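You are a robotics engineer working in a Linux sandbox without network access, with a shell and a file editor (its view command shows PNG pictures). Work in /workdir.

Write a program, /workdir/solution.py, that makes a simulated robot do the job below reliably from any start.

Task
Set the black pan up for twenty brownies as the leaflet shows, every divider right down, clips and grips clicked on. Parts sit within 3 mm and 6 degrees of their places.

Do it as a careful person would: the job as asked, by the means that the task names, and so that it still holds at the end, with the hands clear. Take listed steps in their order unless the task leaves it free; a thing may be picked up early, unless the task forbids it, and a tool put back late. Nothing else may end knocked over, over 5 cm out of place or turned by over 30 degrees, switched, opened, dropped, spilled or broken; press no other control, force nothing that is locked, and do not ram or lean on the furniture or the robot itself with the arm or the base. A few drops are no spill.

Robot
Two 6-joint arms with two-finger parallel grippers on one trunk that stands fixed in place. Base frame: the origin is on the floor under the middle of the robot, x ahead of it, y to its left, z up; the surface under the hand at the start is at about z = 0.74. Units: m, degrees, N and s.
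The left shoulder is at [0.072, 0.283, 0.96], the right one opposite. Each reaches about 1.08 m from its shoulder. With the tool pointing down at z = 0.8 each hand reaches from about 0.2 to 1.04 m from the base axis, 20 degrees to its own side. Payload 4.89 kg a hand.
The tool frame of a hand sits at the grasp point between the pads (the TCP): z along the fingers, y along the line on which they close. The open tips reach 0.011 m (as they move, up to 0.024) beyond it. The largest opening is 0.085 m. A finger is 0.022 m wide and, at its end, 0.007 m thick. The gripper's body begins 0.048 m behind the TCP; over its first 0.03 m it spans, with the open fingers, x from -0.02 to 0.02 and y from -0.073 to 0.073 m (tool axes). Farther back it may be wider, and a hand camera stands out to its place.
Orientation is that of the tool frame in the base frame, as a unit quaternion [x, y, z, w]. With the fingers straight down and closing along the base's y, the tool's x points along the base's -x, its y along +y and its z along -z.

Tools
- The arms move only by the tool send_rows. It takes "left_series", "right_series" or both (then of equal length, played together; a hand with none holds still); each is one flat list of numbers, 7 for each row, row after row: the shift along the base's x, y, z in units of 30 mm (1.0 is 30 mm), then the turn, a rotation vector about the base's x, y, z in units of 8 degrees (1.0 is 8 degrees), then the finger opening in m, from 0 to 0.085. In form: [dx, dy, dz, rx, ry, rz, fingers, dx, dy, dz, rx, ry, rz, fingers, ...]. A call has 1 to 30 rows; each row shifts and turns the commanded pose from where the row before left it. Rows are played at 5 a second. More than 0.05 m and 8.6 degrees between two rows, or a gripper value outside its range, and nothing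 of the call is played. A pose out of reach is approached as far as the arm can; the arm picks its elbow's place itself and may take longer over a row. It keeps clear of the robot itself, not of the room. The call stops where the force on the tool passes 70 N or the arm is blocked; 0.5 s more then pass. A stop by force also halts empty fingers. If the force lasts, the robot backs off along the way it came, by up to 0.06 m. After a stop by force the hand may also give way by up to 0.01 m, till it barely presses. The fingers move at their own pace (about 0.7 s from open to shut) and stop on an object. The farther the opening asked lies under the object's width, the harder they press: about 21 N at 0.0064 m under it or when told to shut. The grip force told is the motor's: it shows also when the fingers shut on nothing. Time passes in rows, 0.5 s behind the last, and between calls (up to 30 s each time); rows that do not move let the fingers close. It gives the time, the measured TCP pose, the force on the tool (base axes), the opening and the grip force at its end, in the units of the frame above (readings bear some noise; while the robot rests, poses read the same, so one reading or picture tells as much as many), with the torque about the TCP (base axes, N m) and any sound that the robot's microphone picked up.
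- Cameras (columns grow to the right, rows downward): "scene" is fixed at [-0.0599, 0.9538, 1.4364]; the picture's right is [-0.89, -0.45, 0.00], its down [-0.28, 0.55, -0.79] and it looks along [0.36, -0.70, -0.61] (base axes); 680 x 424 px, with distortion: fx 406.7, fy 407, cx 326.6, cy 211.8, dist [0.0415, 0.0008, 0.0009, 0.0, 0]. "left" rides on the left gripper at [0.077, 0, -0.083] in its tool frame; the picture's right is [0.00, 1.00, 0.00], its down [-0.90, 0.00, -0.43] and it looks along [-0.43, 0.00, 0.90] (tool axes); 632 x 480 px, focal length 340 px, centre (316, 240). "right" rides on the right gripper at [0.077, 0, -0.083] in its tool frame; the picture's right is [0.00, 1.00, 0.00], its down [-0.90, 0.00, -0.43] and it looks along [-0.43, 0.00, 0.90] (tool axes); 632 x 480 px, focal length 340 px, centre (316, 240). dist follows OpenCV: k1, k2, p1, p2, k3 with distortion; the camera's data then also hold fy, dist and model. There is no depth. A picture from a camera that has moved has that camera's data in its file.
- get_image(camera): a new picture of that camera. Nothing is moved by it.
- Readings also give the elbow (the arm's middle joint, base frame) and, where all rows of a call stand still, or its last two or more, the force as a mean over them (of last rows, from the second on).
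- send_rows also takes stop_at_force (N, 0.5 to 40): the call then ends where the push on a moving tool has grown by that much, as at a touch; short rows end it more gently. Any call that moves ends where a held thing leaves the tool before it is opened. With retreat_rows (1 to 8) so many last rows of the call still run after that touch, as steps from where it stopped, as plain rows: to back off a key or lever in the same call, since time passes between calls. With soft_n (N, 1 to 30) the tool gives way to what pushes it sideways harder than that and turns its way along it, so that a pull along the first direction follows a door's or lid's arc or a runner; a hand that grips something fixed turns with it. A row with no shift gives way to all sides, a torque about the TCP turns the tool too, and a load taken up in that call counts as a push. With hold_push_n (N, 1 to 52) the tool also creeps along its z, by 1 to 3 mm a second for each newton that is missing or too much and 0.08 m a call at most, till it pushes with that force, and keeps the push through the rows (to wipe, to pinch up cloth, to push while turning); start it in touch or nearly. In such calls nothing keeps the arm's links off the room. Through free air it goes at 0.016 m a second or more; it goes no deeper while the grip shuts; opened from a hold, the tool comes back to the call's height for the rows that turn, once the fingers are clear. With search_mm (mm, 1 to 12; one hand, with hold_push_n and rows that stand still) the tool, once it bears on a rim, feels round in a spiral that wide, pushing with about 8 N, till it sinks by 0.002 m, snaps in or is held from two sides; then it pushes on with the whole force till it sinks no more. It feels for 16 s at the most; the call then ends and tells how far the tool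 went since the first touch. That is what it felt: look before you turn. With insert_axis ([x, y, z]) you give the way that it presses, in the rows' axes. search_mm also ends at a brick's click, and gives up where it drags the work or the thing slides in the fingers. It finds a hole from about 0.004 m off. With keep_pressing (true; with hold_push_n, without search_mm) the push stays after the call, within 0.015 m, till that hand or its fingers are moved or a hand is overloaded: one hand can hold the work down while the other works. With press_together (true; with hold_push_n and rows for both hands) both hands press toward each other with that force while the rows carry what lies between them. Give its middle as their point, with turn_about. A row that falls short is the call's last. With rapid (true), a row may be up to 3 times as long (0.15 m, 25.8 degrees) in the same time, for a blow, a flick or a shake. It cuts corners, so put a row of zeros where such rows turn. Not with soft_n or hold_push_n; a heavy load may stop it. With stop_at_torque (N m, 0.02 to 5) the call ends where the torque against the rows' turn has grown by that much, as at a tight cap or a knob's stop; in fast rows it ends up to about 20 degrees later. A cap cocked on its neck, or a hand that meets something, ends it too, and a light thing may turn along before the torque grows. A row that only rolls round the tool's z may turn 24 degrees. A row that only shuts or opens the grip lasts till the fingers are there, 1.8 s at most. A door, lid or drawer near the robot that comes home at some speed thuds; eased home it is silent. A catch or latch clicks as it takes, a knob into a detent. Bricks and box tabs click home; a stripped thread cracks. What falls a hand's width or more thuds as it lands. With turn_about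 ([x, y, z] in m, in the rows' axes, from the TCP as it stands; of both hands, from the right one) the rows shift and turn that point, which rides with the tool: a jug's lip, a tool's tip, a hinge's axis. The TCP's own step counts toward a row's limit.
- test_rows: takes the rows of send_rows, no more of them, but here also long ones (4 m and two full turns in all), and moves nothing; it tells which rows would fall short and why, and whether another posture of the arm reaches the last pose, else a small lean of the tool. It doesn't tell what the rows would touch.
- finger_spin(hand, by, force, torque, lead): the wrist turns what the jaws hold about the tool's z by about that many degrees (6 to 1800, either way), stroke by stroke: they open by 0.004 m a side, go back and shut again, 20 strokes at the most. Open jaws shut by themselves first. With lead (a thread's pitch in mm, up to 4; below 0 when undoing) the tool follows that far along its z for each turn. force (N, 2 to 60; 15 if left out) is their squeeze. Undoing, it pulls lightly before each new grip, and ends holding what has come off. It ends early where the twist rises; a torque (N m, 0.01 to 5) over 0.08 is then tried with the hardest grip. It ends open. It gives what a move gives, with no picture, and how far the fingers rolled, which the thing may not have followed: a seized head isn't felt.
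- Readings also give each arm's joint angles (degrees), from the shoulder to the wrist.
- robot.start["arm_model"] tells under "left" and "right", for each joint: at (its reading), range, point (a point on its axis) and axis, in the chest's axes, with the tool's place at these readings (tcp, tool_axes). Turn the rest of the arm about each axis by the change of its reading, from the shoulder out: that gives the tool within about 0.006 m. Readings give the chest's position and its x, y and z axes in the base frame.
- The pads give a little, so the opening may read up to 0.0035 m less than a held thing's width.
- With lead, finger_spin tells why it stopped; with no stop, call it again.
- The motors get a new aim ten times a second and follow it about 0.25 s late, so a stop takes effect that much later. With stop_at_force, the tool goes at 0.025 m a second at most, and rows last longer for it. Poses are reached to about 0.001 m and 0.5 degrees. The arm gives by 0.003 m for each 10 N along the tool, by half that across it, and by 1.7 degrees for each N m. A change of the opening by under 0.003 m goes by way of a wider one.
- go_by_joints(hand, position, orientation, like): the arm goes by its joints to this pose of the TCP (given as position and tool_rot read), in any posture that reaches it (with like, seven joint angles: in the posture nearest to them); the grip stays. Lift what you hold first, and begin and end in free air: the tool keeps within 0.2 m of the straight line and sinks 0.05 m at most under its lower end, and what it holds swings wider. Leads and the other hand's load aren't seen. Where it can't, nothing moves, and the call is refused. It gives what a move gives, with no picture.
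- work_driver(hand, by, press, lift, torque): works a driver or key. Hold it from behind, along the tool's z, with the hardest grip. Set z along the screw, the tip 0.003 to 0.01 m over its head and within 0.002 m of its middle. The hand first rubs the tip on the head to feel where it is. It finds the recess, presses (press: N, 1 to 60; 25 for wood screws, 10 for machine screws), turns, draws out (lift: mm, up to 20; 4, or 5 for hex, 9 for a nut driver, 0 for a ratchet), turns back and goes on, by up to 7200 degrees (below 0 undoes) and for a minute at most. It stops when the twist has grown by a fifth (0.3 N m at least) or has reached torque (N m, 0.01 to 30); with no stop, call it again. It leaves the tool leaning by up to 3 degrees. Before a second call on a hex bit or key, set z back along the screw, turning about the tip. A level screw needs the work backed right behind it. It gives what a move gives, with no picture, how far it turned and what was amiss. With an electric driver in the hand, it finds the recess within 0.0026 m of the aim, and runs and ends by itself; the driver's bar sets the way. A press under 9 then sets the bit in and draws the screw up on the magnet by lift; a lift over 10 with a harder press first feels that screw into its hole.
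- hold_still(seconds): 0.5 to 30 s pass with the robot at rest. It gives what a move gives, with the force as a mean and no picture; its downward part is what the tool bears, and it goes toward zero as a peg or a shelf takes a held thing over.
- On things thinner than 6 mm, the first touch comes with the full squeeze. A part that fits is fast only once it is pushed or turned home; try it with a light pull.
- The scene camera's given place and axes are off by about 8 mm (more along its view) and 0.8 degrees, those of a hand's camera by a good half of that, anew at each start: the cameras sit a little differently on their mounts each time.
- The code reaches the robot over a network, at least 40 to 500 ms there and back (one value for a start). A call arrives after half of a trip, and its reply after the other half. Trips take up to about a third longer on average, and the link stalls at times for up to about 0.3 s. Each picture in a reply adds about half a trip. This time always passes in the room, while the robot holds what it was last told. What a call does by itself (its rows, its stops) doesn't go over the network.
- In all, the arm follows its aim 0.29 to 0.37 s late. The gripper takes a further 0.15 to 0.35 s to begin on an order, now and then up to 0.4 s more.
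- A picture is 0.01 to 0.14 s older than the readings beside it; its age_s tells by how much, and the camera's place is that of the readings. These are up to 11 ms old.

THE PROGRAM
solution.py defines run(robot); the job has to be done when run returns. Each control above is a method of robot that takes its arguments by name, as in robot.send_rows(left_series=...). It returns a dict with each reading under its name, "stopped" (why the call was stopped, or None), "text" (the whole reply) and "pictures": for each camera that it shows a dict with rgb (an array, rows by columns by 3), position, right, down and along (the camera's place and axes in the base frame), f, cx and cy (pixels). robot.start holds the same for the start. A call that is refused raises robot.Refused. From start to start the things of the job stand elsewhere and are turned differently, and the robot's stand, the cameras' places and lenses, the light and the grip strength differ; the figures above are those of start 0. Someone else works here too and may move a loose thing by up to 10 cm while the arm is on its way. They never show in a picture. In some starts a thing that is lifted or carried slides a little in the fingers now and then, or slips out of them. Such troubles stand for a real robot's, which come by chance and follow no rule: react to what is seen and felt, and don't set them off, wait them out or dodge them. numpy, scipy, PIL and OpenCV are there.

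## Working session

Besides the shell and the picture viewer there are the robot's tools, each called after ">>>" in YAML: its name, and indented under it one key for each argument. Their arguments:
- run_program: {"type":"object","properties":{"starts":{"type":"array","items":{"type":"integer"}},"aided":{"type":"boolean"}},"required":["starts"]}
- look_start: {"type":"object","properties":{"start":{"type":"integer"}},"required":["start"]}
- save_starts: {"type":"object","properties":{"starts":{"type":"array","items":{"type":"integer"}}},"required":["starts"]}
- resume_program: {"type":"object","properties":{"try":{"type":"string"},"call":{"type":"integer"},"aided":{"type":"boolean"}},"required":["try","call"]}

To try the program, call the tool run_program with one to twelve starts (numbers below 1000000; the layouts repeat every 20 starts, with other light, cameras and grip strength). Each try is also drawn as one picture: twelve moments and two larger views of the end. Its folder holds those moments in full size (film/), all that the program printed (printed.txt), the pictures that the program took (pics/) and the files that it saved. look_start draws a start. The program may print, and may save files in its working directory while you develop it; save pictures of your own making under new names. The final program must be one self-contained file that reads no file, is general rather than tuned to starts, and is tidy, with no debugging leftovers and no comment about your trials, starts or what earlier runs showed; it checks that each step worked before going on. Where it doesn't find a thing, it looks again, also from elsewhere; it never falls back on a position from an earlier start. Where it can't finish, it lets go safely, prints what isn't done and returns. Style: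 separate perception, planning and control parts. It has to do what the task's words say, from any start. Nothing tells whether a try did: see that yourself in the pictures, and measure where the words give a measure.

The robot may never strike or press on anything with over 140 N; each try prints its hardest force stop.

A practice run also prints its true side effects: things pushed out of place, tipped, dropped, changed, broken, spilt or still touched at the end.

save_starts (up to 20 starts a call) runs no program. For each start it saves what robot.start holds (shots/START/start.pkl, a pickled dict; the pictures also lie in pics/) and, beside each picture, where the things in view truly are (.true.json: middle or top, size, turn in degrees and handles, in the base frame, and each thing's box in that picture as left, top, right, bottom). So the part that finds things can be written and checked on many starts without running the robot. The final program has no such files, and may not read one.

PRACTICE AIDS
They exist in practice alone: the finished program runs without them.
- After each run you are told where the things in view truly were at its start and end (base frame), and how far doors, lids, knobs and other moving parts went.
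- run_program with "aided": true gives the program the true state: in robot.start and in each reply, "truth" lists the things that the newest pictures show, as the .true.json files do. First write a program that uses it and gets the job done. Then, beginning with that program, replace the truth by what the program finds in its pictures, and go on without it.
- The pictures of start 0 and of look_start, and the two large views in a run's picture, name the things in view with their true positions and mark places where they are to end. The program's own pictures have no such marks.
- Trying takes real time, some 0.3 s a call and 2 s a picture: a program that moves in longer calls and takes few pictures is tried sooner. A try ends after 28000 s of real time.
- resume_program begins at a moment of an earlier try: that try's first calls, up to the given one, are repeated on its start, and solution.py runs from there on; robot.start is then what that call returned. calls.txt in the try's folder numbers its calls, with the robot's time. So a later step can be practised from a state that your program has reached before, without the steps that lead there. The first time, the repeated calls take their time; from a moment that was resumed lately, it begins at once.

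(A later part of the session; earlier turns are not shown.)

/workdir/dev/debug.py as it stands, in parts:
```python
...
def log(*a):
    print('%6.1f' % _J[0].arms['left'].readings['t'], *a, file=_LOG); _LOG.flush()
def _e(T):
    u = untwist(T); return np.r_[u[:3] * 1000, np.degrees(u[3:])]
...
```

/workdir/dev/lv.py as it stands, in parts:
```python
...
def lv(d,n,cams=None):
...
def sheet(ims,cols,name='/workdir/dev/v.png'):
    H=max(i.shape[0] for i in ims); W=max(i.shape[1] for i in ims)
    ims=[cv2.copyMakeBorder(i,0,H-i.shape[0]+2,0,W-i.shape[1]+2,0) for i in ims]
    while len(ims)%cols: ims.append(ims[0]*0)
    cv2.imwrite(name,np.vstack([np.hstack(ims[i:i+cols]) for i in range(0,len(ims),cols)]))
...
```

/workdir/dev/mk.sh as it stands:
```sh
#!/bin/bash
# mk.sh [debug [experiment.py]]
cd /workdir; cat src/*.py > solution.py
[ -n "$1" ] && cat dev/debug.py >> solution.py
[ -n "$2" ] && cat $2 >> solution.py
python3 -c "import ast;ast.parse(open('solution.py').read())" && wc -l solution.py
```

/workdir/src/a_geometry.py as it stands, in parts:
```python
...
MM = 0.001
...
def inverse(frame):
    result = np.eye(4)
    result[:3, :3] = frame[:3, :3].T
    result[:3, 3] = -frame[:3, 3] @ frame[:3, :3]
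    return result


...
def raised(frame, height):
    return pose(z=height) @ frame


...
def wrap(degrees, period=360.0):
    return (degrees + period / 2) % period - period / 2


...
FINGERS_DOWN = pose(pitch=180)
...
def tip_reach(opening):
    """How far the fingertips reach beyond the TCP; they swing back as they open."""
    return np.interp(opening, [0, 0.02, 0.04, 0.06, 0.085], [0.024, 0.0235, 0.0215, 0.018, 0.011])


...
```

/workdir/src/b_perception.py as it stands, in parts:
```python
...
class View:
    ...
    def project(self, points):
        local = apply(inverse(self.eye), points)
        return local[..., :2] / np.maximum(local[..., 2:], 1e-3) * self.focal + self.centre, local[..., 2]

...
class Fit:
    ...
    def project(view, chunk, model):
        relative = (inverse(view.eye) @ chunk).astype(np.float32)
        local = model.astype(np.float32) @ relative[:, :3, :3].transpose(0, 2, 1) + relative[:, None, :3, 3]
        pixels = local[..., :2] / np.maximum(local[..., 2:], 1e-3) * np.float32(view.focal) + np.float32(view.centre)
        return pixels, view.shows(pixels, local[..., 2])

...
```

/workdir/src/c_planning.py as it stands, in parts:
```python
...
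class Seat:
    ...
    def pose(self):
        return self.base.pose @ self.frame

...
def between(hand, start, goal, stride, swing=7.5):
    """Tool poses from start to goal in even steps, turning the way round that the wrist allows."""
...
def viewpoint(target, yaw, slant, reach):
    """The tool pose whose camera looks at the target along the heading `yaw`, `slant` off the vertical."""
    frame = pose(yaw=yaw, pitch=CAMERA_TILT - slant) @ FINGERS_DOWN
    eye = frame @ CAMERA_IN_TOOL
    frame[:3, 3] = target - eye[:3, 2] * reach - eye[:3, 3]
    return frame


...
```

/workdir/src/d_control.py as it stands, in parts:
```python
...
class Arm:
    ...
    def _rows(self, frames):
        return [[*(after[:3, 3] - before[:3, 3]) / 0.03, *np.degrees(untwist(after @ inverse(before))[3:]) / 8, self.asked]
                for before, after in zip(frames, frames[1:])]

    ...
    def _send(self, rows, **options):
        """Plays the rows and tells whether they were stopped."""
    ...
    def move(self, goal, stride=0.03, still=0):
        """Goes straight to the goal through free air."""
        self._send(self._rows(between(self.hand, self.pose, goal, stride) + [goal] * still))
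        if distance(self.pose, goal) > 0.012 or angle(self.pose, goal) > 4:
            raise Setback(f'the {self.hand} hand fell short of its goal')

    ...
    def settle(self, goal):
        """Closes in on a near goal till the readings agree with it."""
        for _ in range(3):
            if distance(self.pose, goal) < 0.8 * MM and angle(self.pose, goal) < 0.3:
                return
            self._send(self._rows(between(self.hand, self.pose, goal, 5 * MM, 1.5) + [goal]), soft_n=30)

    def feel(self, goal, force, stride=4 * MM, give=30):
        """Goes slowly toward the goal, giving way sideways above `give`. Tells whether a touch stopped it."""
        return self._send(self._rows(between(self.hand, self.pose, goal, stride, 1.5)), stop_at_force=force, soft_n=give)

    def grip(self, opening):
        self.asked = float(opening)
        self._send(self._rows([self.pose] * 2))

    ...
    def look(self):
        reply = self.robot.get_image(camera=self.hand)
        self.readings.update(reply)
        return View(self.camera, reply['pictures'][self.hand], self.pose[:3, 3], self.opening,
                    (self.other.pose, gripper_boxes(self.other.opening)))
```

```bash
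cd /workdir; grep -v "   pic\|settle" runs/016_start4/log.txt | sed -n '10,200p' | cut -c1-200
```

```text
  96.9   correct holder True 1.00/273 [-0. -0. -0. -0.  0. -0.] err [ 0.5  0.7 -0. ] yaw -0.4 tilt 0.0/0
  96.9 == tumble short divider
  96.9   choices 280 280 1.6s
  96.9  pick right short divider [ 524.3 -216.2  768. ] roll 0 at [-0.   0.  46.4] open 20 att [-0.  -0.   8.4 69.3]
 103.9   correct holder True 1.00/165 [-0.1 -0.1 -0.  -0.   0.   0.1] err [ 0.5  0.6 -0. ] yaw -0.3 tilt 0.0/0
 111.6     feel 5 False [ 0.5 -0.3  0.8  0.3  0.2 -0.1] [0.0, -0.7, -0.1] [-0.01, 0.01, 0.04]
 113.1   held True 0.002 30.3 [-0.5  0.  -0.9  0.  -0.2  0. ] [-1.7, -0.7, -0.4]
 113.1   confirm holder 0.96/23 err [ 0.5  0.6 -0. ] yaw -0.3 tilt 0.0/0
 115.7     feel 15 False [-0.8 -0.5 -0.1  0.  -0.  -0.2] [0.2, -0.8, -0.6] [-0.01, 0.01, 0.04]
 127.9  find short divider
 157.3   spot short divider True 0.98/1120 0.98/1120 err [ 0.3  0.  -0.1] yaw 0.4 tilt 90.7/90 16s pics [14, 15, 16, 17, 18, 19] index 6 (0.12, True) [360.3 222.  740.9]
 157.3   choices 42 0 0.1s
 157.3  pick left short divider [360.3 222.  740.9] roll 270 at [-36.8  20.5  20. ] open 58 att [  0.7   0.1 -13.4  12.8]
 186.3     feel 5 False [-0.3 -0.1 -0.1  0.1  0.1 -0.2] [0.7, 0.5, 0.1] [-0.01, -0.01, -0.02]
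 189.3     feel 3 True [-0.6 -0.1 -1.5  0.1  0.1 -0.2] [-0.1, -0.4, 0.3] [0.01, -0.03, 0.0]
 191.7   held True 0.0397 36.4 [ 0.6  0.  -2.   0.  -0.1  0. ] [-2.5, -2.3, 9.4]
 193.8     feel 15 False [ 0.   1.4  3.4 -0.5  0.2 -0. ] [-0.7, 0.0, -0.3] [-0.02, 0.0, 0.01]
 193.8  hand_over [-42.8   4.9 -14.4  -6.7] [ 46.7  -4.9  13.7 -19.9] at [ 6.2  0.  45.6]
 210.6     feel 5 False [ 0.4  0.5 -0.8 -0.3  0.2  0.3] [0.8, -0.7, -0.2] [0.03, 0.01, -0.04]
 212.2   held True 0.0016 30.5 [-0.4  0.   0.7  0.  -0.2  0. ] [0.7, -3.9, 0.2]
 237.4   inspect 0.89/282 [-0.4  0.   0.2  0.   0.9  0. ] err [-0.2  0.3  0.2] yaw 0.4 tilt 0.9/1
 237.4  put_down right
 246.1     feel 3 True [ 1.7 -0.4 -8.2  0.1  0.2  0.1] [0.6, -0.4, 0.6] [0.0, 0.05, -0.01]
 249.3   down at [ 320. -160.  760.]
 249.3  find short divider
 272.7   spot short divider True 0.98/1099 0.98/1100 err [ 0.6 -0.3 -0.1] yaw 0.1 tilt 89.8/90 28s pics [22, 23, 24, 25, 26, 27] index 6 (0.12, True) [ 320.6 -180.3  740.9]
 272.7 == tumble rim clip
 272.7   choices 260 260 2.1s
 272.7  pick right rim clip [423.  -5. 748.] roll 0 at [-0.   0.  26.5] open 38 att [-0.   0.  34.8 33.7]
 306.9   correct rim clip True 1.00/69 [ 0.2  0.9 -0.  -0.   0.   0.1] err [ 0.3  0.5 -0. ] yaw 0.6 tilt 0.0/0
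 313.6     feel 5 False [ 0.  -0.4 -0.1  0.1  0.1 -0.1] [0.3, 0.7, -0.8] [0.0, -0.07, 0.0]
 315.1   held True 0.0199 36.4 [-0.   0.   0.1  0.  -0.1  0. ] [-0.3, -0.3, 0.6]
 315.1   confirm rim clip 0.94/47 err [-0.2  0.3  0. ] yaw -0.3 tilt 0.4/0
 317.6     feel 15 False [0.2 0.2 0.4 0.  0.  0. ] [0.6, 0.5, 0.1] [-0.02, 0.03, -0.02]
 328.3  find rim clip
 357.6   spot rim clip True 0.99/538 0.99/538 err [ 0.8 -0.2 -0. ] yaw 0.6 tilt 0.0/0 18s pics [30, 31, 32, 33, 34, 35] index 10 (0.12, True) [355.8 233.8 748. ]
 357.6   choices 272 272 1.5s
 357.6  pick left rim clip [355.8 233.8 748. ] roll 0 at [-0.   0.  26.5] open 38 att [-0.  -0.  -9.6 22.2]
 382.7   correct rim clip True 1.00/79 [-0.1  0.4 -0.   0.  -0.  -0. ] err [ 0.6  0.2 -0. ] yaw 0.6 tilt 0.0/0
 392.1     feel 5 False [-0.4  0.5 -0.4 -0.3 -0.  -0.3] [-0.5, -0.2, 0.5] [-0.05, -0.02, 0.03]
 393.6   held True 0.0199 36.7 [0.4 0.  0.4 0.  0.  0. ] [0.6, -0.1, 1.0]
 393.6   confirm rim clip 0.96/47 err [ 0.6 -0.3 -0.3] yaw 0.3 tilt 0.2/0
 396.1     feel 15 False [ 0.5 -0.1 -0.2  0.   0.   0. ] [-0.6, -1.0, 0.1] [0.03, -0.02, 0.0]
 396.1  put_down left
 403.9     feel 3 True [ 0.6 -0.4 -7.7  0.   0.2  0. ] [0.3, 0.1, 1.0] [0.0, 0.0, 0.0]
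 407.5   down at [360. 240. 748.]
 407.5  find rim clip
 427.0   spot rim clip True 1.00/446 1.00/417 err [ 0.4 -0.6  0. ] yaw 0.1 tilt 0.0/0 11s pics [38, 39, 40, 41, 42] index 10 (0.12, True) [359.4 239.4 748. ]
 427.0 == tumble long divider
 427.0   choices 280 280 1.0s
 443.6  pick right long divider [ 653.3 -244.5  768. ] roll 0 at [-0.  0. 44.] open 20 att [-0.  -0.   4.  73.7]
 447.8   correct holder True 1.00/169 [ 0.2  0.  -0.  -0.   0.  -0. ] err [ 0.6  0.8 -0. ] yaw -0.3 tilt 0.0/0
 457.0     feel 5 False [ 0.1  0.4  0.3 -0.1  0.1  0. ] [1.0, 0.3, 0.2] [0.01, 0.03, 0.02]
 458.5   held True 0.0018 30.3 [-0.1  0.  -0.4  0.  -0.1  0. ] [-0.4, 0.3, 0.2]
 458.5   confirm holder 0.97/35 err [ 0.6  0.8 -0. ] yaw -0.3 tilt 0.0/0
 461.0     feel 15 False [ 0.6  0.4 -0.5  0.   0.   0. ] [-0.8, 0.7, -0.5] [0.01, -0.01, -0.01]
 473.1  find long divider
 502.7   spot long divider True 0.97/1376 0.97/1376 err [ 0.5 -0.   0.3] yaw 0.3 tilt 91.0/90 35s pics [45, 46, 47, 48, 49, 50] index 3 (0.12, True) [320.5 174.  741.3]
 502.7   choices 50 0 0.2s
 502.7  pick left long divider [320.5 174.  741.3] roll 90 at [-46.  -20.5  20. ] open 58 att [ -1.    0.1 -24.   25.4]
 541.8     feel 5 False [-0.3 -0.2 -0.8 -0.2 -0.2  0.1] [0.1, 0.3, -0.1] [0.01, 0.06, -0.02]
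 545.1     feel 3 True [-0.1 -0.2 -1.4 -0.3 -0.2 -0.5] [0.5, -0.1, 0.2] [0.01, 0.02, -0.04]
 547.6   held False 0.0 27.0 None [-1.0, 1.5, 18.0]
 547.6   lose long divider 0.97/1376 0.97/1376 err [-1.5 -1.  -0.7] yaw -1.7 tilt 91.0/90
 547.6 SETBACK in lose the long divider is not where it was
 551.8 failed the long divider is not where it was
 555.8 == tumble handle grip
 555.8   choices 336 336 2.3s
 555.8  pick right handle grip [356.  -78.2 749. ] roll 0 at [-0.   0.  26.3] open 40 att [-0.   0.  31.9 67.7]
 563.2   correct handle grip True 1.00/107 [ 0.7  0.5  0.  -0.  -0.  -0.1] err [0.4 0.4 0. ] yaw -0.5 tilt 0.0/0
 570.0     feel 5 False [-0.4 -0.1 -0.1 -0.1 -0.3  0.1] [0.2, -0.1, 0.5] [0.01, -0.01, -0.03]
 571.7   held True 0.0222 36.9 [0.4 0.  0.1 0.  0.3 0. ] [0.4, 0.5, -0.4]
 571.7   confirm handle grip 0.94/77 err [-0.4  0.5 -0. ] yaw 0.4 tilt 0.1/0
 574.3     feel 15 False [ 0.2  0.1  0.4  0.1 -0.1 -0. ] [-0.2, -0.1, -0.2] [-0.03, -0.01, 0.0]
 582.1 SETBACK in move the right hand fell short of its goal
 582.1 failed the right hand fell short of its goal
 582.1  put_down right
 591.2     feel 3 True [ -0.4   0.2 -10.4   0.1   0.2  -0. ] [0.7, -0.6, 0.8] [0.0, -0.04, -0.02]
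 594.2   down at [360. 160. 749.]
```

```bash
cd /workdir && grep -v "   pic\|settle" runs/016_start0/log.txt | sed -n '10,200p' | cut -c1-200
```

```text
  93.0   choices 280 280 1.2s
  93.0  pick right short divider [ 404.8 -205.4  768. ] roll 0 at [ 0.  -0.  46.4] open 20 att [  0.   -0.   12.6 -89.3]
 104.4   correct holder True 1.00/172 [-0.  -0.3 -0.  -0.  -0.   0. ] err [ 0.1  0.7 -0. ] yaw 0.4 tilt 0.0/0
 110.2     feel 5 False [ 0.4  0.1 -0.9 -0.   0.2  0.1] [0.1, 0.1, 1.7] [-0.01, 0.0, 0.03]
 111.6   held True 0.0019 15.2 [-0.4  0.   0.8  0.  -0.2  0. ] [-0.1, 0.1, -0.1]
 111.6   confirm holder 1.00/24 err [ 0.1  0.7 -0. ] yaw 0.4 tilt 0.0/0
 113.9     feel 15 False [0.1 0.3 0.6 0.  0.  0. ] [-0.1, 0.8, 0.1] [0.03, -0.01, -0.04]
 125.8 SETBACK in move the right hand fell short of its goal
 125.8 failed the right hand fell short of its goal
 133.6 == tumble rim clip
 133.6   choices 260 260 0.8s
 133.6  pick left rim clip [316.  146.1 748. ] roll 0 at [-0.   0.  26.5] open 38 att [  0.   -0.  -26.   49.8]
 138.7   correct rim clip True 0.93/42 [-0.1  0.4 -0.   0.   0.  -0.1] err [-0.2  0.4  0. ] yaw -0.3 tilt 0.0/0
 147.4     feel 5 False [-0.2  0.2 -0.2  0.  -0.2  0.2] [0.1, -0.3, -0.1] [0.01, 0.0, -0.01]
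 149.0   held True 0.0202 21.1 [0.2 0.  0.2 0.  0.2 0. ] [-0.4, -0.7, 0.4]
 149.0   confirm rim clip 0.94/47 err [-0.3 -0.4  0.1] yaw -0.5 tilt 0.0/0
 151.2     feel 15 False [0.2 0.3 0.3 0.  0.  0. ] [-0.1, 0.1, 0.4] [-0.02, 0.0, -0.01]
 159.4     STOPPED left stopped in row 9 (left hand): the force on the tool passed its limit at 70 N (the readings are from after the stop); the commanded pose is now the measured one
 162.4  find rim clip
 183.2   spot rim clip True 0.99/528 0.97/527 err [0.6 0.5 0.5] yaw -0.2 tilt 89.1/90 11s pics [17, 18, 19, 20, 21, 22] index 10 (0.12, True) [382.6 414.5 750.5]
 183.2   choices 186 0 0.6s
 183.2  pick left rim clip [382.6 414.5 750.5] roll 270 at [23.5 18.6  8. ] open 34 att [  2.1  15.2  16.5 -27.8]
 215.3     feel 5 False [ 0.2 -0.4 -0.1 -0.1 -0.  -0.2] [-0.7, -0.1, 0.1] [-0.02, 0.03, 0.05]
 217.1   held True 0.0159 20.6 [-0.2  0.   0.1  0.   0.   0. ] [0.5, -0.5, -0.3]
 219.1     feel 15 False [-0.   0.2  0.3  0.1 -0.   0. ] [-1.0, 0.9, -0.5] [0.02, -0.03, 0.0]
 219.1  hand_over [-47.6  -2.2 -11.7  43.5] [49.8  2.2 11.7  4. ] at [-11.8   0.   28.9]
 235.8     feel 5 False [-0.5 -1.   0.3  0.1 -0.2 -0.4] [0.9, 0.6, -0.7] [0.0, 0.03, 0.0]
 237.3   held True 0.0205 20.5 [ 0.5  0.  -0.3  0.   0.2  0. ] [0.9, -2.5, -0.4]
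 241.3  put_down right
 254.1     feel 3 True [-4.9  0.1 -7.4  0.3 -0.1  0.1] [0.3, 0.6, 0.9] [0.01, -0.02, 0.02]
 256.8   down at [ 640. -240.  748.]
 256.8  find rim clip
 273.5   spot rim clip True 1.00/446 1.00/446 err [ 0.5  0.2 -0. ] yaw 0.0 tilt 0.0/0 14s pics [23, 24, 25, 26, 27] index 10 (0.12, True) [ 640.5 -239.8  748. ]
 273.5 == tumble long divider
 273.5   choices 280 280 1.5s
 273.5  pick right long divider [ 501.4 -182.4  768. ] roll 0 at [ 0. -0. 44.] open 20 att [  0.   -0.   12.8 -89.4]
 297.5   correct holder True 1.00/176 [-0.  0. -0. -0. -0.  0.] err [ 0.1  0.6 -0. ] yaw 0.4 tilt 0.0/0
 304.9     feel 5 False [-0.  -0.2 -0.6 -0.   0.2 -0.2] [0.2, -0.3, -0.5] [-0.02, -0.03, 0.01]
 306.4   held True 0.0019 15.0 [ 0.   0.   0.6  0.  -0.2  0. ] [-0.2, -0.4, 0.1]
 306.4   confirm holder 0.95/39 err [ 0.1  0.6 -0. ] yaw 0.4 tilt 0.0/0
 308.7     feel 15 False [ 0.1 -0.1 -0.1  0.   0.   0. ] [-1.0, 0.1, -0.2] [-0.01, 0.01, 0.04]
 317.5 SETBACK in move the long divider slipped out of the fingers
 317.5 failed the long divider slipped out of the fingers
 318.5     STOPPED right stopped in row 2 (right hand): the held thing left the tool; the commanded pose is now the measured one
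 318.5 SETBACK in move the right hand fell short of its goal
 325.1 == tumble handle grip
 325.1   choices 224 224 1.3s
 325.1  pick left handle grip [306.5 -36.5 749. ] roll 0 at [ 0.  -0.  26.3] open 40 att [ -0.   -0.  -46.7   2.2]
 331.8   correct handle grip True 1.00/106 [-0.6 -0.   0.   0.   0.  -0.1] err [-0.1  0.1  0. ] yaw -0.5 tilt 0.0/0
 341.3     feel 5 False [ 0.1  0.1 -0.5  0.2 -0.3  0.1] [0.4, -0.2, -0.5] [-0.01, 0.0, 0.03]
 342.7   held True 0.0218 21.1 [-0.1  0.   0.5  0.   0.3  0. ] [-0.4, 0.5, -0.1]
 342.7   confirm handle grip 0.92/76 err [-0.   0.1 -0.1] yaw -0.7 tilt 0.2/0
 344.9     feel 15 False [ 0.1 -0.1  0.3  0.   0.   0. ] [-0.8, 0.2, -0.3] [0.0, 0.0, 0.0]
 354.2 SETBACK in move the left hand fell short of its goal
 354.2 failed the left hand fell short of its goal
 354.2  put_down left
 361.3     feel 3 True [  0.9   0.6 -21.2  -0.2   0.1  -0.2] [0.5, 0.5, -1.1] [0.02, -0.02, 0.0]
 364.5   down at [400. 360. 749.]
```

```bash
cd /workdir && awk 'NR>1' runs/016_start4/calls.txt | grep -n " 50[0-9]\.\| 49[0-9]\." | cut -c1-150 | tail -5; cat > dev/x_flat.py <<'E'

def experiment(job, robot):
    arm = job.arms['left']
    def truth():
        arm.look()
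        t = min([t for t in arm.readings['truth'] if 'long' in t['name']], key=lambda t: np.linalg.norm(np.array(t['centre']) - (0.32, 0.18, 0.74)))
        return t
    def go(F):
        arm.move(F)
    arm.asked = 0.058
    go(pose(0.36, 0.18, 0.9) @ FINGERS_DOWN)
    for opening, lean, press, mode in [(58, 0, 0, ''), (58, 1.2, 0, ''), (47, 0, 0, ''), (47, 1.2, 0, ''), (58, 1.2, 2, ''), (47, 1.2, 3, ''), (47, 2.5, 3, ''), (58, 1.2, 0, 'slow'), (58, 2.5, 0, 'slow'), (47, 1.2, 0, 'push'), (47, 2.5, 0, 'push'), (58, 0, 0, ''), (58, -1.2, 0, '')]:
        t = truth(); yaw = wrap(t['yaw'], 180)
        tool = pose(*t['centre'][:2], 0.74, yaw) @ pose(0.046, roll=lean) @ FINGERS_DOWN @ pose(z=-tip_reach(0.04))
        arm.asked = opening * MM
        go(tool @ pose(z=-0.03)); arm.settle(tool @ pose(z=-0.008))
        arm.feel(tool @ pose(z=0.006), 3, stride=MM)
        h = (arm.pose[2, 3] - tool[2, 3]) * 1000
        if press: arm._send(arm._rows([arm.pose, arm.pose @ pose(z=press * MM)]))
        f0 = arm.readings['left_wrist_force']
        if mode == 'slow':
            arm.grip(0.044); arm.grip(0.034)
        elif mode == 'push':
            arm._send(arm._rows([arm.pose] * 6), hold_push_n=12, soft_n=2); f0 = arm.readings['left_wrist_force']
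            arm.grip(0)
        else:
            arm.grip(0)
        o1, f1, q1 = arm.opening, arm.readings['left_wrist_force'], arm.readings['left_ft_torque']
        P = arm.pose; go(raised(P, 0.02)); t2 = truth()
        log('TRIAL', opening, lean, press, mode, 'touch %.1f' % h, f0, 'shut %.1f' % (o1 * 1000), f1, q1, 'lifted %.1f' % (arm.opening * 1000), t2['centre'], t2['tilt'])
        arm.feel(P, 4); arm.grip(0.058); go(pose(0.36, 0.18, 0.86) @ FINGERS_DOWN)
E
dev/mk.sh d dev/x_flat.py
```

```text
227:228 498.9 s send_rows
228:229 499.2 s get_image
229:230 499.6 s test_rows
230:231 502.7 s send_rows
231:232 502.9 s get_image
1677 solution.py
```

>>> resume_program:
  try: "016_start4"
  call: 232
  aided: true

```text
start 4: the program ran to its end; ended at 742 s after 161 calls; force stops 3, the hardest at 70 N; side effects: none; picture: runs/017_start4/film.png
truly, at the start (base frame, m): square-cornered baking pan middle [0.59, 0.146, 0.768], turned -95.0 degrees; lifting insert middle [0.577, 0.445, 0.78], turned 173.0 degrees; long divider middle [0.588, -0.231, 0.768], turned -102.0 degrees; long divider middle [0.621, -0.238, 0.768], turned -102.0 degrees; long divider middle [0.653, -0.245, 0.768], turned -102.0 degrees; short divider middle [0.459, -0.202, 0.768], turned -102.0 degrees; short divider middle [0.492, -0.209, 0.768], turned -102.0 degrees; short divider middle [0.524, -0.216, 0.768], turned -102.0 degrees; short divider middle [0.556, -0.224, 0.768], turned -102.0 degrees; rim clip middle [0.368, 0.081, 0.748], turned -2.0 degrees; handle grip middle [0.348, 0.307, 0.749], turned -86.0 degrees; rim clip middle [0.422, -0.005, 0.748], turned -112.0 degrees; handle grip middle [0.355, -0.078, 0.749], turned 10.0 degrees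; strip holder middle [0.556, -0.224, 0.751], turned -102.0 degrees; leaflet middle [0.848, 0.118, 0.873], turned -90.0 degrees
truly, at the end (base frame, m): square-cornered baking pan middle [0.59, 0.146, 0.768], turned -95.0 degrees; lifting insert middle [0.577, 0.445, 0.78], turned 173.0 degrees; long divider middle [0.588, -0.231, 0.768], turned -102.0 degrees; long divider middle [0.621, -0.238, 0.768], turned -102.0 degrees; long divider middle [0.315, 0.278, 0.741], turned 178.0 degrees; short divider middle [0.459, -0.202, 0.768], turned -102.0 degrees; short divider middle [0.492, -0.209, 0.768], turned -102.0 degrees; short divider middle [0.32, -0.182, 0.741], turned 179.0 degrees; short divider middle [0.556, -0.224, 0.768], turned -102.0 degrees; rim clip middle [0.368, 0.081, 0.748], turned -2.0 degrees; handle grip middle [0.344, 0.327, 0.749], turned -80.0 degrees; rim clip middle [0.359, 0.298, 0.749], turned -178.0 degrees; handle grip middle [0.355, -0.078, 0.749], turned 10.0 degrees
```

```bash
cd /workdir; grep "TRIAL\|STOP\|Error" runs/017_start4/log.txt | cut -c1-220; head -20 runs/017_start4/log.txt | cut -c1-200
```

```text
 517.0     STOPPED left stopped in row 1 (left hand): the held thing left the tool; the commanded pose is now the measured one
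 517.0 TRIAL 58 0 0  touch -2.0 [-0.2, 0.3, 0.1] shut 0.1 [-1.1, 2.0, 17.9] [0.02, 0.04, 0.0] lifted 0.1 [0.321, 0.178, 0.741] 90
 535.6     STOPPED left stopped in row 1 (left hand): the held thing left the tool; the commanded pose is now the measured one
 535.6 TRIAL 58 1.2 0  touch -1.3 [-0.6, 0.6, 0.5] shut 0.1 [0.6, -1.6, 12.8] [-0.05, -0.04, -0.02] lifted 0.1 [0.321, 0.2, 0.741] 90
 552.2 TRIAL 47 0 0  touch 6.0 [-0.9, -1.3, 3.3] shut 0.0 [0.1, -0.2, -0.1] [0.0, -0.01, 0.0] lifted 0.0 [0.321, 0.203, 0.741] 90
 568.3 TRIAL 47 1.2 0  touch 0.7 [-0.4, -0.2, -0.2] shut 0.2 [-1.0, 0.1, 11.2] [0.04, 0.04, 0.01] lifted 0.2 [0.32, 0.222, 0.741] 90
 588.1     STOPPED left stopped in row 1 (left hand): the held thing left the tool; the commanded pose is now the measured one
 588.1 TRIAL 58 1.2 2  touch 4.3 [-2.4, 0.9, 5.1] shut 0.0 [-0.2, -1.3, 7.5] [-0.03, 0.0, 0.02] lifted 0.0 [0.32, 0.242, 0.741] 90
 605.6     STOPPED left stopped in row 1 (left hand): the force on the tool passed its limit at 70 N (the readings are from after the stop); the commanded pose is now the measured one
 606.7 TRIAL 47 1.2 3  touch 0.6 [0.3, -1.4, 7.6] shut 0.8 [0.7, -0.5, 0.2] [0.04, 0.0, 0.02] lifted 0.1 [0.319, 0.248, 0.741] 90
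 626.7 TRIAL 47 2.5 3  touch 2.4 [-2.8, -1.3, 8.0] shut 0.0 [0.5, -2.8, 13.2] [0.01, 0.13, 0.04] lifted 0.0 [0.315, 0.266, 0.741] 90
 645.2 TRIAL 58 1.2 0 slow touch 12.8 [0.0, -0.9, 3.3] shut 34.9 [-2.7, 4.4, 16.3] [0.55, 0.06, -0.02] lifted 33.7 [0.318, 0.261, 0.741] 90
 663.6 TRIAL 58 2.5 0 slow touch 12.3 [0.9, -1.3, 3.2] shut 35.8 [-4.5, 4.7, 17.6] [0.52, 0.11, -0.07] lifted 33.9 [0.318, 0.255, 0.741] 90
 683.0     STOPPED left stopped in row 1 (left hand): the held thing left the tool; the commanded pose is now the measured one
 683.0 TRIAL 47 1.2 0 push touch 7.0 [-0.4, 4.2, 8.9] shut 31.2 [-3.0, 0.1, 14.7] [-0.17, -0.03, 0.04] lifted 0.0 [0.317, 0.244, 0.741] 90
 701.2     STOPPED left stopped in row 1 (left hand): the held thing left the tool; the commanded pose is now the measured one
 701.2 TRIAL 47 2.5 0 push touch 7.6 [0.5, 0.5, -1.0] shut 0.0 [-1.6, 0.3, 7.5] [-0.01, 0.05, 0.03] lifted 0.0 [0.314, 0.273, 0.741] 90
 712.5     STOPPED left stopped in row 3 (left hand): the force on the tool passed its limit at 70 N (the readings are from after the stop); the commanded pose is now the measured one
 718.1 TRIAL 58 0 0  touch 9.9 [0.2, -0.3, 1.1] shut 16.1 [0.1, -0.3, -0.5] [0.02, -0.02, -0.01] lifted 16.1 [0.312, 0.245, 0.741] 90
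 734.6     STOPPED left stopped in row 1 (left hand): the force on the tool passed its limit at 70 N (the readings are from after the stop); the commanded pose is now the measured one
 736.3 TRIAL 58 -1.2 0  touch -1.0 [-0.4, -1.4, 3.5] shut 13.7 [0.9, -2.0, 6.1] [0.02, 0.04, 0.02] lifted 0.5 [0.314, 0.267, 0.741] 90
 503.3    pic 1 left
 510.2     settle 4.7s [-0.   0.3  0.  -0.1  0.3  0.2]
 513.5     feel 3 True [ 0.1  0.4 -4.   0.3  0.1  0.2] [-0.2, 0.3, 0.1] [0.0, -0.02, 0.01]
 517.0     STOPPED left stopped in row 1 (left hand): the held thing left the tool; the commanded pose is now the measured one
 517.0    pic 2 left
 517.0 TRIAL 58 0 0  touch -2.0 [-0.2, 0.3, 0.1] shut 0.1 [-1.1, 2.0, 17.9] [0.02, 0.04, 0.0] lifted 0.1 [0.321, 0.178, 0.741] 90
 518.9     feel 4 False [-0.4 -0.1 -0.4  0.1 -0.3  0. ] [0.0, -0.4, 1.2] [0.02, 0.0, 0.03]
 522.5    pic 3 left
 529.0     settle 4.6s [ 0.  -0.3 -0.1  0.1 -0.3 -0.1]
 532.3     feel 3 True [-0.2 -0.4 -4.7  0.1  0.3 -0.1] [-0.6, 0.6, 0.5] [0.01, -0.01, 0.0]
 535.6     STOPPED left stopped in row 1 (left hand): the held thing left the tool; the commanded pose is now the measured one
 535.6    pic 4 left
 535.6 TRIAL 58 1.2 0  touch -1.3 [-0.6, 0.6, 0.5] shut 0.1 [0.6, -1.6, 12.8] [-0.05, -0.04, -0.02] lifted 0.1 [0.321, 0.2, 0.741] 90
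 537.5     feel 4 False [ 0.3  0.  -0.7  0.3  0.   0. ] [-0.1, -0.1, -0.2] [0.0, 0.0, 0.01]
 540.9    pic 5 left
 547.6     settle 4.6s [-0.4  0.4 -0.1 -0.2  0.1 -0.2]
 549.3     feel 3 True [ -1.   -0.1 -12.   -0.2   0.1  -0.1] [-0.9, -1.3, 3.3] [0.03, -0.01, 0.04]
 552.2    pic 6 left
 552.2 TRIAL 47 0 0  touch 6.0 [-0.9, -1.3, 3.3] shut 0.0 [0.1, -0.2, -0.1] [0.0, -0.01, 0.0] lifted 0.0 [0.321, 0.203, 0.741] 90
 554.7     feel 4 False [ 0.2 -0.1 -0.   0.   0.   0. ] [0.4, -0.3, 0.6] [0.01, 0.01, 0.01]
```

```bash
cd /workdir && cat > dev/x_flat.py <<'E'

def experiment(job, robot):
    arm, eye = job.arms['right'], job.arms['left']
    def truth():
        eye.look()
        return min([t for t in eye.readings['truth'] if 'short' in t['name']], key=lambda t: np.linalg.norm(np.array(t['centre']) - (0.32, -0.18, 0.74)))
    R = arm.readings
    eye.move(raised(eye.pose, 0.05)); eye.move(viewpoint(np.array([0.33, -0.18, 0.745]), -60, 30, 0.4))
    arm.asked = 0.05
    arm.move(pose(0.35, -0.18, 0.9) @ FINGERS_DOWN)
    for opening, extra, asks in [(50, 0, (46, 43, 40, 37, 34)), (50, 1, (43, 37)), (50, 0, (37,)), (50, 0, (34,)), (58, 0, (37,)), (58, 0, (34,)), (47, 0, (37,)), (47, 1, (37,)), (50, 0, (0,))]:
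        t = truth(); yaw = wrap(t['yaw'], 180)
        tool = pose(*t['centre'][:2], 0.74, yaw) @ pose(0.037) @ FINGERS_DOWN @ pose(z=-tip_reach(0.04))
        arm.asked = opening * MM
        arm.move(tool @ pose(z=-0.03)); arm.settle(tool @ pose(z=-0.008))
        arm.feel(tool @ pose(z=0.006), 3, stride=MM)
        if extra: arm._send(arm._rows([arm.pose, arm.pose @ pose(z=extra * MM)]))
        log('TRIAL', opening, extra, 'touch %.1f' % ((arm.pose[2, 3] - tool[2, 3]) * 1000), R['right_wrist_force'], _e(inverse(tool) @ arm.pose))
        for ask in asks:
            arm.grip(ask * MM); t2 = truth()
            log('TRIAL   ask', ask, 'open %.1f' % (arm.opening * 1000), R['right_finger_force'], 'z %.1f' % ((arm.pose[2, 3] - tool[2, 3]) * 1000), R['right_wrist_force'], R['right_ft_torque'], t2['centre'], t2['tilt'], t2['foot_top_z'])
        P = arm.pose; arm._send(arm._rows(between('right', P, raised(P, 0.02), 0.005))); t2 = truth()
        log('TRIAL   lifted %.1f' % (arm.opening * 1000), R['right_finger_force'], t2['centre'], t2['tilt'])
        arm.feel(raised(P, 0.003), 3); arm.grip(0.058); arm.move(pose(0.35, -0.18, 0.84) @ FINGERS_DOWN)
E
dev/mk.sh d dev/x_flat.py
```

```text
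1670 solution.py
```

>>> resume_program:
  try: "016_start4"
  call: 232
  aided: true

```text
start 4: the program ran to its end; ended at 680 s after 122 calls; force stops 0; side effects: none; picture: runs/018_start4/film.png
truly, at the start (base frame, m): square-cornered baking pan middle [0.59, 0.146, 0.768], turned -95.0 degrees; lifting insert middle [0.577, 0.445, 0.78], turned 173.0 degrees; long divider middle [0.588, -0.231, 0.768], turned -102.0 degrees; long divider middle [0.621, -0.238, 0.768], turned -102.0 degrees; long divider middle [0.653, -0.245, 0.768], turned -102.0 degrees; short divider middle [0.459, -0.202, 0.768], turned -102.0 degrees; short divider middle [0.492, -0.209, 0.768], turned -102.0 degrees; short divider middle [0.524, -0.216, 0.768], turned -102.0 degrees; short divider middle [0.556, -0.224, 0.768], turned -102.0 degrees; rim clip middle [0.368, 0.081, 0.748], turned -2.0 degrees; handle grip middle [0.348, 0.307, 0.749], turned -86.0 degrees; rim clip middle [0.422, -0.005, 0.748], turned -112.0 degrees; handle grip middle [0.355, -0.078, 0.749], turned 10.0 degrees; strip holder middle [0.556, -0.224, 0.751], turned -102.0 degrees; leaflet middle [0.848, 0.118, 0.873], turned -90.0 degrees
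truly, at the end (base frame, m): square-cornered baking pan middle [0.59, 0.146, 0.768], turned -95.0 degrees; lifting insert middle [0.577, 0.445, 0.78], turned 173.0 degrees; long divider middle [0.588, -0.231, 0.768], turned -102.0 degrees; long divider middle [0.621, -0.238, 0.768], turned -102.0 degrees; long divider middle [0.321, 0.175, 0.741], turned -178.0 degrees; short divider middle [0.459, -0.202, 0.768], turned -102.0 degrees; short divider middle [0.492, -0.209, 0.768], turned -102.0 degrees; short divider middle [0.316, -0.185, 0.741], turned 179.0 degrees; short divider middle [0.556, -0.224, 0.768], turned -102.0 degrees; rim clip middle [0.368, 0.081, 0.748], turned -2.0 degrees; rim clip middle [0.359, 0.24, 0.748], turned 180.0 degrees; handle grip middle [0.355, -0.078, 0.749], turned 10.0 degrees; strip holder middle [0.556, -0.224, 0.751], turned -102.0 degrees
```

```bash
cd /workdir; grep "TRIAL\|STOP\|Error" runs/018_start4/log.txt | cut -c1-180
```

```text
 517.4 TRIAL 50 0 touch -0.8 [0.5, -0.2, 0.4] [0.4 0.1 0.8 0.  0.  0.1]
 519.1 TRIAL   ask 46 open 46.0 0.1 z 0.1 [0.0, -0.3, 1.7] [0.01, -0.04, -0.04] [0.32, -0.182, 0.741] 90 [0.74, 0.742]
 521.8 TRIAL   ask 43 open 42.0 0.0 z 0.6 [-2.2, -0.4, 6.8] [0.01, 0.04, -0.01] [0.32, -0.182, 0.741] 90 [0.74, 0.742]
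 524.4 TRIAL   ask 40 open 40.1 1.9 z 1.0 [-4.0, -0.6, 13.4] [-0.11, 0.16, 0.01] [0.319, -0.182, 0.741] 90 [0.74, 0.742]
 526.1 TRIAL   ask 37 open 40.1 11.8 z 1.0 [-1.0, 0.4, 6.8] [-0.01, 0.05, 0.01] [0.319, -0.182, 0.741] 90 [0.74, 0.742]
 527.9 TRIAL   ask 34 open 40.1 20.7 z 1.1 [-1.3, 0.2, 7.9] [-0.01, 0.03, -0.01] [0.319, -0.182, 0.741] 90 [0.74, 0.742]
 530.2 TRIAL   lifted 40.1 20.6 [0.32, -0.182, 0.76] 90
 542.9 TRIAL 50 1 touch -0.6 [-0.3, -0.7, 3.2] [ 0.1  0.2  0.6 -0.   0.  -0.2]
 545.3 TRIAL   ask 43 open 43.1 3.1 z 0.5 [-2.5, 0.0, 12.1] [-0.17, 0.06, -0.03] [0.319, -0.183, 0.741] 90 [0.74, 0.742]
 547.2 TRIAL   ask 37 open 39.9 10.1 z 1.0 [-1.0, -1.0, 9.8] [0.0, 0.05, 0.03] [0.319, -0.183, 0.741] 90 [0.74, 0.742]
 549.5 TRIAL   lifted 39.9 9.1 [0.319, -0.182, 0.759] 90
 563.9 TRIAL 50 0 touch -0.7 [-0.6, -0.2, 1.4] [-0.2 -0.3  0.7 -0.   0.  -0.1]
 565.4 TRIAL   ask 37 open 40.2 7.9 z 1.0 [-0.4, -0.2, 5.4] [0.0, 0.02, -0.02] [0.319, -0.184, 0.741] 90 [0.74, 0.742]
 567.7 TRIAL   lifted 40.2 8.0 [0.32, -0.184, 0.759] 90
 582.1 TRIAL 50 0 touch -0.6 [-0.2, 0.1, -0.3] [-0.2  0.   0.6  0.1  0.2 -0.2]
 584.2 TRIAL   ask 34 open 40.0 21.1 z 1.0 [-0.6, 0.8, 7.2] [0.02, 0.05, -0.03] [0.318, -0.184, 0.741] 90 [0.74, 0.742]
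 586.6 TRIAL   lifted 40.0 21.4 [0.318, -0.184, 0.759] 90
 601.1 TRIAL 58 0 touch -2.3 [0.0, -0.4, 0.5] [ 0.3 -0.4  2.3  0.   0.2 -0.3]
 602.8 TRIAL   ask 37 open 40.0 9.4 z 1.0 [-2.7, -3.5, 11.7] [0.02, 0.03, 0.0] [0.317, -0.185, 0.741] 90 [0.74, 0.742]
 605.1 TRIAL   lifted 40.0 8.7 [0.318, -0.184, 0.759] 90
 617.5 TRIAL 58 0 touch -2.1 [0.6, -0.6, 0.9] [-0.4  0.4  2.1  0.   0.   0.1]
 619.9 TRIAL   ask 34 open 40.0 21.3 z 0.9 [-0.7, -1.1, 10.0] [-0.05, 0.04, 0.0] [0.317, -0.185, 0.741] 90 [0.74, 0.742]
 622.2 TRIAL   lifted 40.0 21.2 [0.317, -0.184, 0.757] 90
 633.8 TRIAL 47 0 touch -0.2 [-0.3, -0.4, 0.0] [ 0.1 -0.1  0.2  0.2  0.2  0.3]
 635.1 TRIAL   ask 37 open 40.2 8.9 z 1.1 [0.0, 0.6, 4.4] [0.04, -0.02, 0.01] [0.317, -0.185, 0.741] 90 [0.74, 0.742]
 637.4 TRIAL   lifted 40.2 8.5 [0.317, -0.185, 0.761] 90
 651.2 TRIAL 47 1 touch -0.2 [-1.8, -0.7, 6.2] [-0.3  0.4  0.2  0.   0.1  0.1]
 652.7 TRIAL   ask 37 open 39.9 10.9 z 1.0 [-3.0, 2.2, 8.9] [-0.07, 0.0, -0.01] [0.317, -0.185, 0.741] 90 [0.74, 0.742]
 655.0 TRIAL   lifted 39.9 9.3 [0.316, -0.185, 0.76] 90
 669.9 TRIAL 50 0 touch -0.6 [0.3, -0.1, 0.6] [-0.1 -0.1  0.6 -0.  -0.1 -0.3]
 672.0 TRIAL   ask 0 open 39.9 36.8 z 1.1 [-1.8, -0.1, 6.6] [0.01, 0.02, -0.03] [0.316, -0.185, 0.741] 90 [0.74, 0.742]
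 674.3 TRIAL   lifted 39.9 35.4 [0.317, -0.185, 0.76] 90
```

```bash
cd /workdir && cat > dev/x_flat.py <<'E'

def experiment(job, robot):
    arm, eye = job.arms['left'], job.arms['right']
    def truth():
        eye.look()
        return min([t for t in eye.readings['truth'] if 'long' in t['name']], key=lambda t: np.linalg.norm(np.array(t['centre']) - (0.32, 0.18, 0.74)))
    R = arm.readings
    arm.asked = 0.05
    arm.move(pose(0.35, 0.18, 0.95) @ FINGERS_DOWN)
    eye.move(raised(eye.pose, 0.05)); eye.move(viewpoint(np.array([0.30, 0.17, 0.745]), 70, 50, 0.3))
    for opening, at, extra, asks in [(50, -46, 0, (46, 43, 40, 37, 34)), (50, -46, 0, (37,)), (58, -46, 0, (37,)), (58, -46, 0, (34,)), (50, 0, 0, (37, 34)), (50, -92, 0, (37, 34)), (50, -69, 0, (37, 34)), (50, -46, 0, (37, 34, 0)), (50, -46, 0, (0,))]:
        t = truth(); yaw = wrap(t['yaw'], 180)
        if t['centre'][1] > 0.19: break
        tool = pose(*t['centre'][:2], 0.74, yaw) @ pose(at * MM) @ FINGERS_DOWN @ pose(z=-tip_reach(0.04))
        arm.asked = opening * MM
        arm.move(tool @ pose(z=-0.03)); arm.settle(tool @ pose(z=-0.008))
        arm.feel(tool @ pose(z=0.006), 3, stride=MM)
        log('TRIAL', opening, at, 'touch %.1f' % ((arm.pose[2, 3] - tool[2, 3]) * 1000), R['left_wrist_force'], _e(inverse(tool) @ arm.pose))
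        for ask in asks:
            arm.grip(ask * MM); t2 = truth()
            log('TRIAL   ask', ask, 'open %.1f' % (arm.opening * 1000), R['left_finger_force'], 'z %.1f' % ((arm.pose[2, 3] - tool[2, 3]) * 1000), R['left_wrist_force'], R['left_ft_torque'], t2['centre'], t2['tilt'], t2['foot_top_z'], _N[0])
        P = arm.pose; arm._send(arm._rows(between('left', P, raised(P, 0.02), 0.005))); t2 = truth()
        log('TRIAL   lifted %.1f' % (arm.opening * 1000), R['left_finger_force'], t2['centre'], t2['tilt'])
        arm.feel(raised(P, 0.003), 3); arm.grip(0.058); arm.move(pose(0.3, 0.18, 0.84) @ FINGERS_DOWN)
E
dev/mk.sh d dev/x_flat.py
```

```text
1670 solution.py
```

>>> resume_program:
  try: "016_start4"
  call: 232
  aided: true

```text
start 4: the program ran to its end; ended at 665 s after 116 calls; force stops 0; side effects: none; picture: runs/019_start4/film.png
truly, at the start (base frame, m): square-cornered baking pan middle [0.59, 0.146, 0.768], turned -95.0 degrees; lifting insert middle [0.577, 0.445, 0.78], turned 173.0 degrees; long divider middle [0.588, -0.231, 0.768], turned -102.0 degrees; long divider middle [0.621, -0.238, 0.768], turned -102.0 degrees; long divider middle [0.653, -0.245, 0.768], turned -102.0 degrees; short divider middle [0.459, -0.202, 0.768], turned -102.0 degrees; short divider middle [0.492, -0.209, 0.768], turned -102.0 degrees; short divider middle [0.524, -0.216, 0.768], turned -102.0 degrees; short divider middle [0.556, -0.224, 0.768], turned -102.0 degrees; rim clip middle [0.368, 0.081, 0.748], turned -2.0 degrees; handle grip middle [0.348, 0.307, 0.749], turned -86.0 degrees; rim clip middle [0.422, -0.005, 0.748], turned -112.0 degrees; handle grip middle [0.355, -0.078, 0.749], turned 10.0 degrees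; strip holder middle [0.556, -0.224, 0.751], turned -102.0 degrees; leaflet middle [0.848, 0.118, 0.873], turned -90.0 degrees
truly, at the end (base frame, m): square-cornered baking pan middle [0.59, 0.146, 0.768], turned -95.0 degrees; lifting insert middle [0.577, 0.445, 0.78], turned 173.0 degrees; long divider middle [0.588, -0.231, 0.768], turned -102.0 degrees; long divider middle [0.621, -0.238, 0.768], turned -102.0 degrees; long divider middle [0.321, 0.205, 0.741], turned -179.0 degrees; short divider middle [0.459, -0.202, 0.768], turned -102.0 degrees; short divider middle [0.492, -0.209, 0.768], turned -102.0 degrees; short divider middle [0.32, -0.182, 0.741], turned 179.0 degrees; short divider middle [0.556, -0.224, 0.768], turned -102.0 degrees; rim clip middle [0.368, 0.081, 0.748], turned -2.0 degrees; handle grip middle [0.348, 0.307, 0.749], turned -86.0 degrees; rim clip middle [0.359, 0.24, 0.748], turned 180.0 degrees; handle grip middle [0.355, -0.078, 0.749], turned 10.0 degrees; strip holder middle [0.556, -0.224, 0.751], turned -102.0 degrees
```

```bash
cd /workdir; grep "TRIAL\|STOP\|Error" runs/019_start4/log.txt | cut -c1-180
```

```text
 517.9 TRIAL 50 -46 touch -0.6 [-0.1, 0.3, 0.1] [ 0.3 -0.5  0.6 -0.1  0.2  0.1]
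 519.8 TRIAL   ask 46 open 46.2 0.0 z 0.0 [-0.7, 0.8, 1.6] [-0.02, 0.0, -0.05] [0.321, 0.175, 0.741] 90 [0.74, 0.742] 2
 521.7 TRIAL   ask 43 open 42.4 0.2 z 0.6 [-0.4, -0.8, 4.5] [0.02, -0.02, -0.03] [0.321, 0.175, 0.741] 90 [0.74, 0.742] 3
 523.6 TRIAL   ask 40 open 39.7 1.1 z 1.0 [-0.7, 0.2, 4.8] [-0.02, -0.04, 0.02] [0.321, 0.174, 0.741] 90 [0.74, 0.742] 4
 525.3 TRIAL   ask 37 open 38.4 5.5 z 2.1 [-0.8, -0.4, 10.4] [0.19, -0.02, 0.02] [0.321, 0.174, 0.742] 92 [0.739, 0.745] 5
 527.9     STOPPED left stopped in row 1 (left hand): the held thing left the tool; the commanded pose is now the measured one
 527.9 TRIAL   ask 34 open 34.5 0.0 z 2.9 [0.5, -1.5, 2.6] [0.09, 0.03, 0.0] [0.321, 0.181, 0.741] 90 [0.74, 0.742] 6
 530.2 TRIAL   lifted 34.2 0.1 [0.321, 0.182, 0.741] 90
 545.5 TRIAL 50 -46 touch -0.5 [0.6, -0.1, -0.2] [-0.1  0.1  0.5 -0.2  0.1 -0.1]
 547.0 TRIAL   ask 37 open 38.3 4.7 z 2.0 [-1.7, -1.2, 7.3] [0.14, -0.04, -0.02] [0.322, 0.182, 0.742] 91 [0.739, 0.744] 9
 548.9     STOPPED left stopped in row 4 (left hand): the held thing left the tool; the commanded pose is now the measured one
 548.9 TRIAL   lifted 37.2 0.1 [0.322, 0.183, 0.741] 90
 560.3 TRIAL 58 -46 touch -2.2 [-0.4, -0.1, -0.6] [-0.1 -0.5  2.2 -0.   0.2  0.1]
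 561.8 TRIAL   ask 37 open 38.5 4.9 z 1.5 [-2.5, 0.4, 13.7] [0.28, 0.02, 0.04] [0.322, 0.183, 0.742] 91 [0.739, 0.744] 12
 563.7     STOPPED left stopped in row 4 (left hand): the held thing left the tool; the commanded pose is now the measured one
 563.7 TRIAL   lifted 37.3 0.0 [0.322, 0.183, 0.741] 90
 575.4 TRIAL 58 -46 touch -2.1 [0.0, 0.1, 0.4] [ 0.1  0.6  2.1 -0.3 -0.2 -0. ]
 577.5 TRIAL   ask 34 open 36.1 8.7 z 2.5 [-0.3, -2.2, 11.7] [0.19, -0.01, 0.05] [0.323, 0.184, 0.742] 91 [0.739, 0.745] 15
 579.4     STOPPED left stopped in row 4 (left hand): the held thing left the tool; the commanded pose is now the measured one
 579.4 TRIAL   lifted 33.7 0.0 [0.322, 0.186, 0.741] 90
 592.0 TRIAL 50 0 touch -0.5 [1.0, -0.7, -0.3] [-0.2  0.1  0.5 -0.1  0.1  0.2]
 593.5 TRIAL   ask 37 open 37.6 4.0 z 2.5 [-1.3, -1.5, 9.5] [0.18, -0.02, -0.01] [0.322, 0.187, 0.742] 92 [0.74, 0.743] 18
 595.4 TRIAL   ask 34 open 34.2 6.6 z 2.9 [-1.4, -1.9, 11.1] [0.22, 0.05, 0.03] [0.322, 0.188, 0.742] 92 [0.74, 0.743] 19
 597.3     STOPPED left stopped in row 4 (left hand): the held thing left the tool; the commanded pose is now the measured one
 597.3 TRIAL   lifted 32.9 0.1 [0.322, 0.19, 0.741] 90
 612.1 TRIAL 50 -92 touch -6.3 [0.8, 0.2, 0.6] [-0.7 -0.1  6.3 -0.1 -0.1 -0. ]
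 613.6 TRIAL   ask 37 open 39.9 9.0 z -6.2 [-1.0, 0.0, 0.4] [-0.01, -0.01, 0.02] [0.322, 0.19, 0.741] 90 [0.74, 0.742] 22
 616.1 TRIAL   ask 34 open 39.9 20.3 z -6.1 [-0.3, -0.2, 0.0] [-0.01, 0.02, 0.0] [0.322, 0.19, 0.741] 90 [0.74, 0.742] 23
 618.4 TRIAL   lifted 39.9 20.7 [0.322, 0.191, 0.761] 90
 631.8 TRIAL 50 -69 touch -6.7 [0.4, -0.4, -0.3] [-0.5 -0.6  6.7 -0.   0.  -0.1]
 633.3 TRIAL   ask 37 open 39.6 10.8 z -6.6 [0.4, -0.3, 0.1] [-0.02, 0.01, 0.0] [0.322, 0.19, 0.741] 90 [0.74, 0.742] 26
 635.6 TRIAL   ask 34 open 39.6 20.8 z -6.6 [0.0, 0.2, -0.5] [0.01, 0.0, -0.01] [0.322, 0.19, 0.741] 90 [0.74, 0.742] 27
 638.0 TRIAL   lifted 39.6 21.5 [0.322, 0.189, 0.761] 90
 651.6 TRIAL 50 -46 touch -0.6 [-0.3, 0.2, 0.0] [-0.3 -0.6  0.6  0.2 -0.1  0.1]
 653.1 TRIAL   ask 37 open 38.2 4.4 z 2.1 [-1.3, 0.3, 9.3] [0.21, -0.03, 0.0] [0.321, 0.19, 0.742] 92 [0.739, 0.745] 30
 655.3     STOPPED left stopped in row 1 (left hand): the held thing left the tool; the commanded pose is now the measured one
 655.3 TRIAL   ask 34 open 33.4 0.1 z 3.6 [-0.3, -0.8, 2.4] [0.02, 0.03, 0.01] [0.322, 0.196, 0.741] 90 [0.74, 0.742] 31
 657.4 TRIAL   ask 0 open 0.1 26.8 z 4.0 [0.3, -0.6, 1.7] [0.03, -0.01, -0.03] [0.322, 0.205, 0.741] 90 [0.74, 0.742] 32
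 659.1     STOPPED left stopped in row 3 (left hand): the held thing left the tool; the commanded pose is now the measured one
 659.1 TRIAL   lifted 0.1 29.9 [0.321, 0.205, 0.741] 90
```

```bash
cd /workdir && python3 - <<'E'
exec(open('/workdir/dev/lv.py').read())
ims=[]
for n in (4,5,6,23):
    v=lv('019_start4',n); p=(v.size-1-v.project(np.array([0.27,0.178,0.745]))[0]).astype(int)
    im=v.raw[::-1,::-1,::-1][p[1]-60:p[1]+45,p[0]-90:p[0]+70]
    ims.append(cv2.resize((255*(im/255.)**0.7).astype(np.uint8),None,fx=5,fy=5,interpolation=cv2.INTER_CUBIC))
sheet(ims,2)
E
```

```text
(no output)
```

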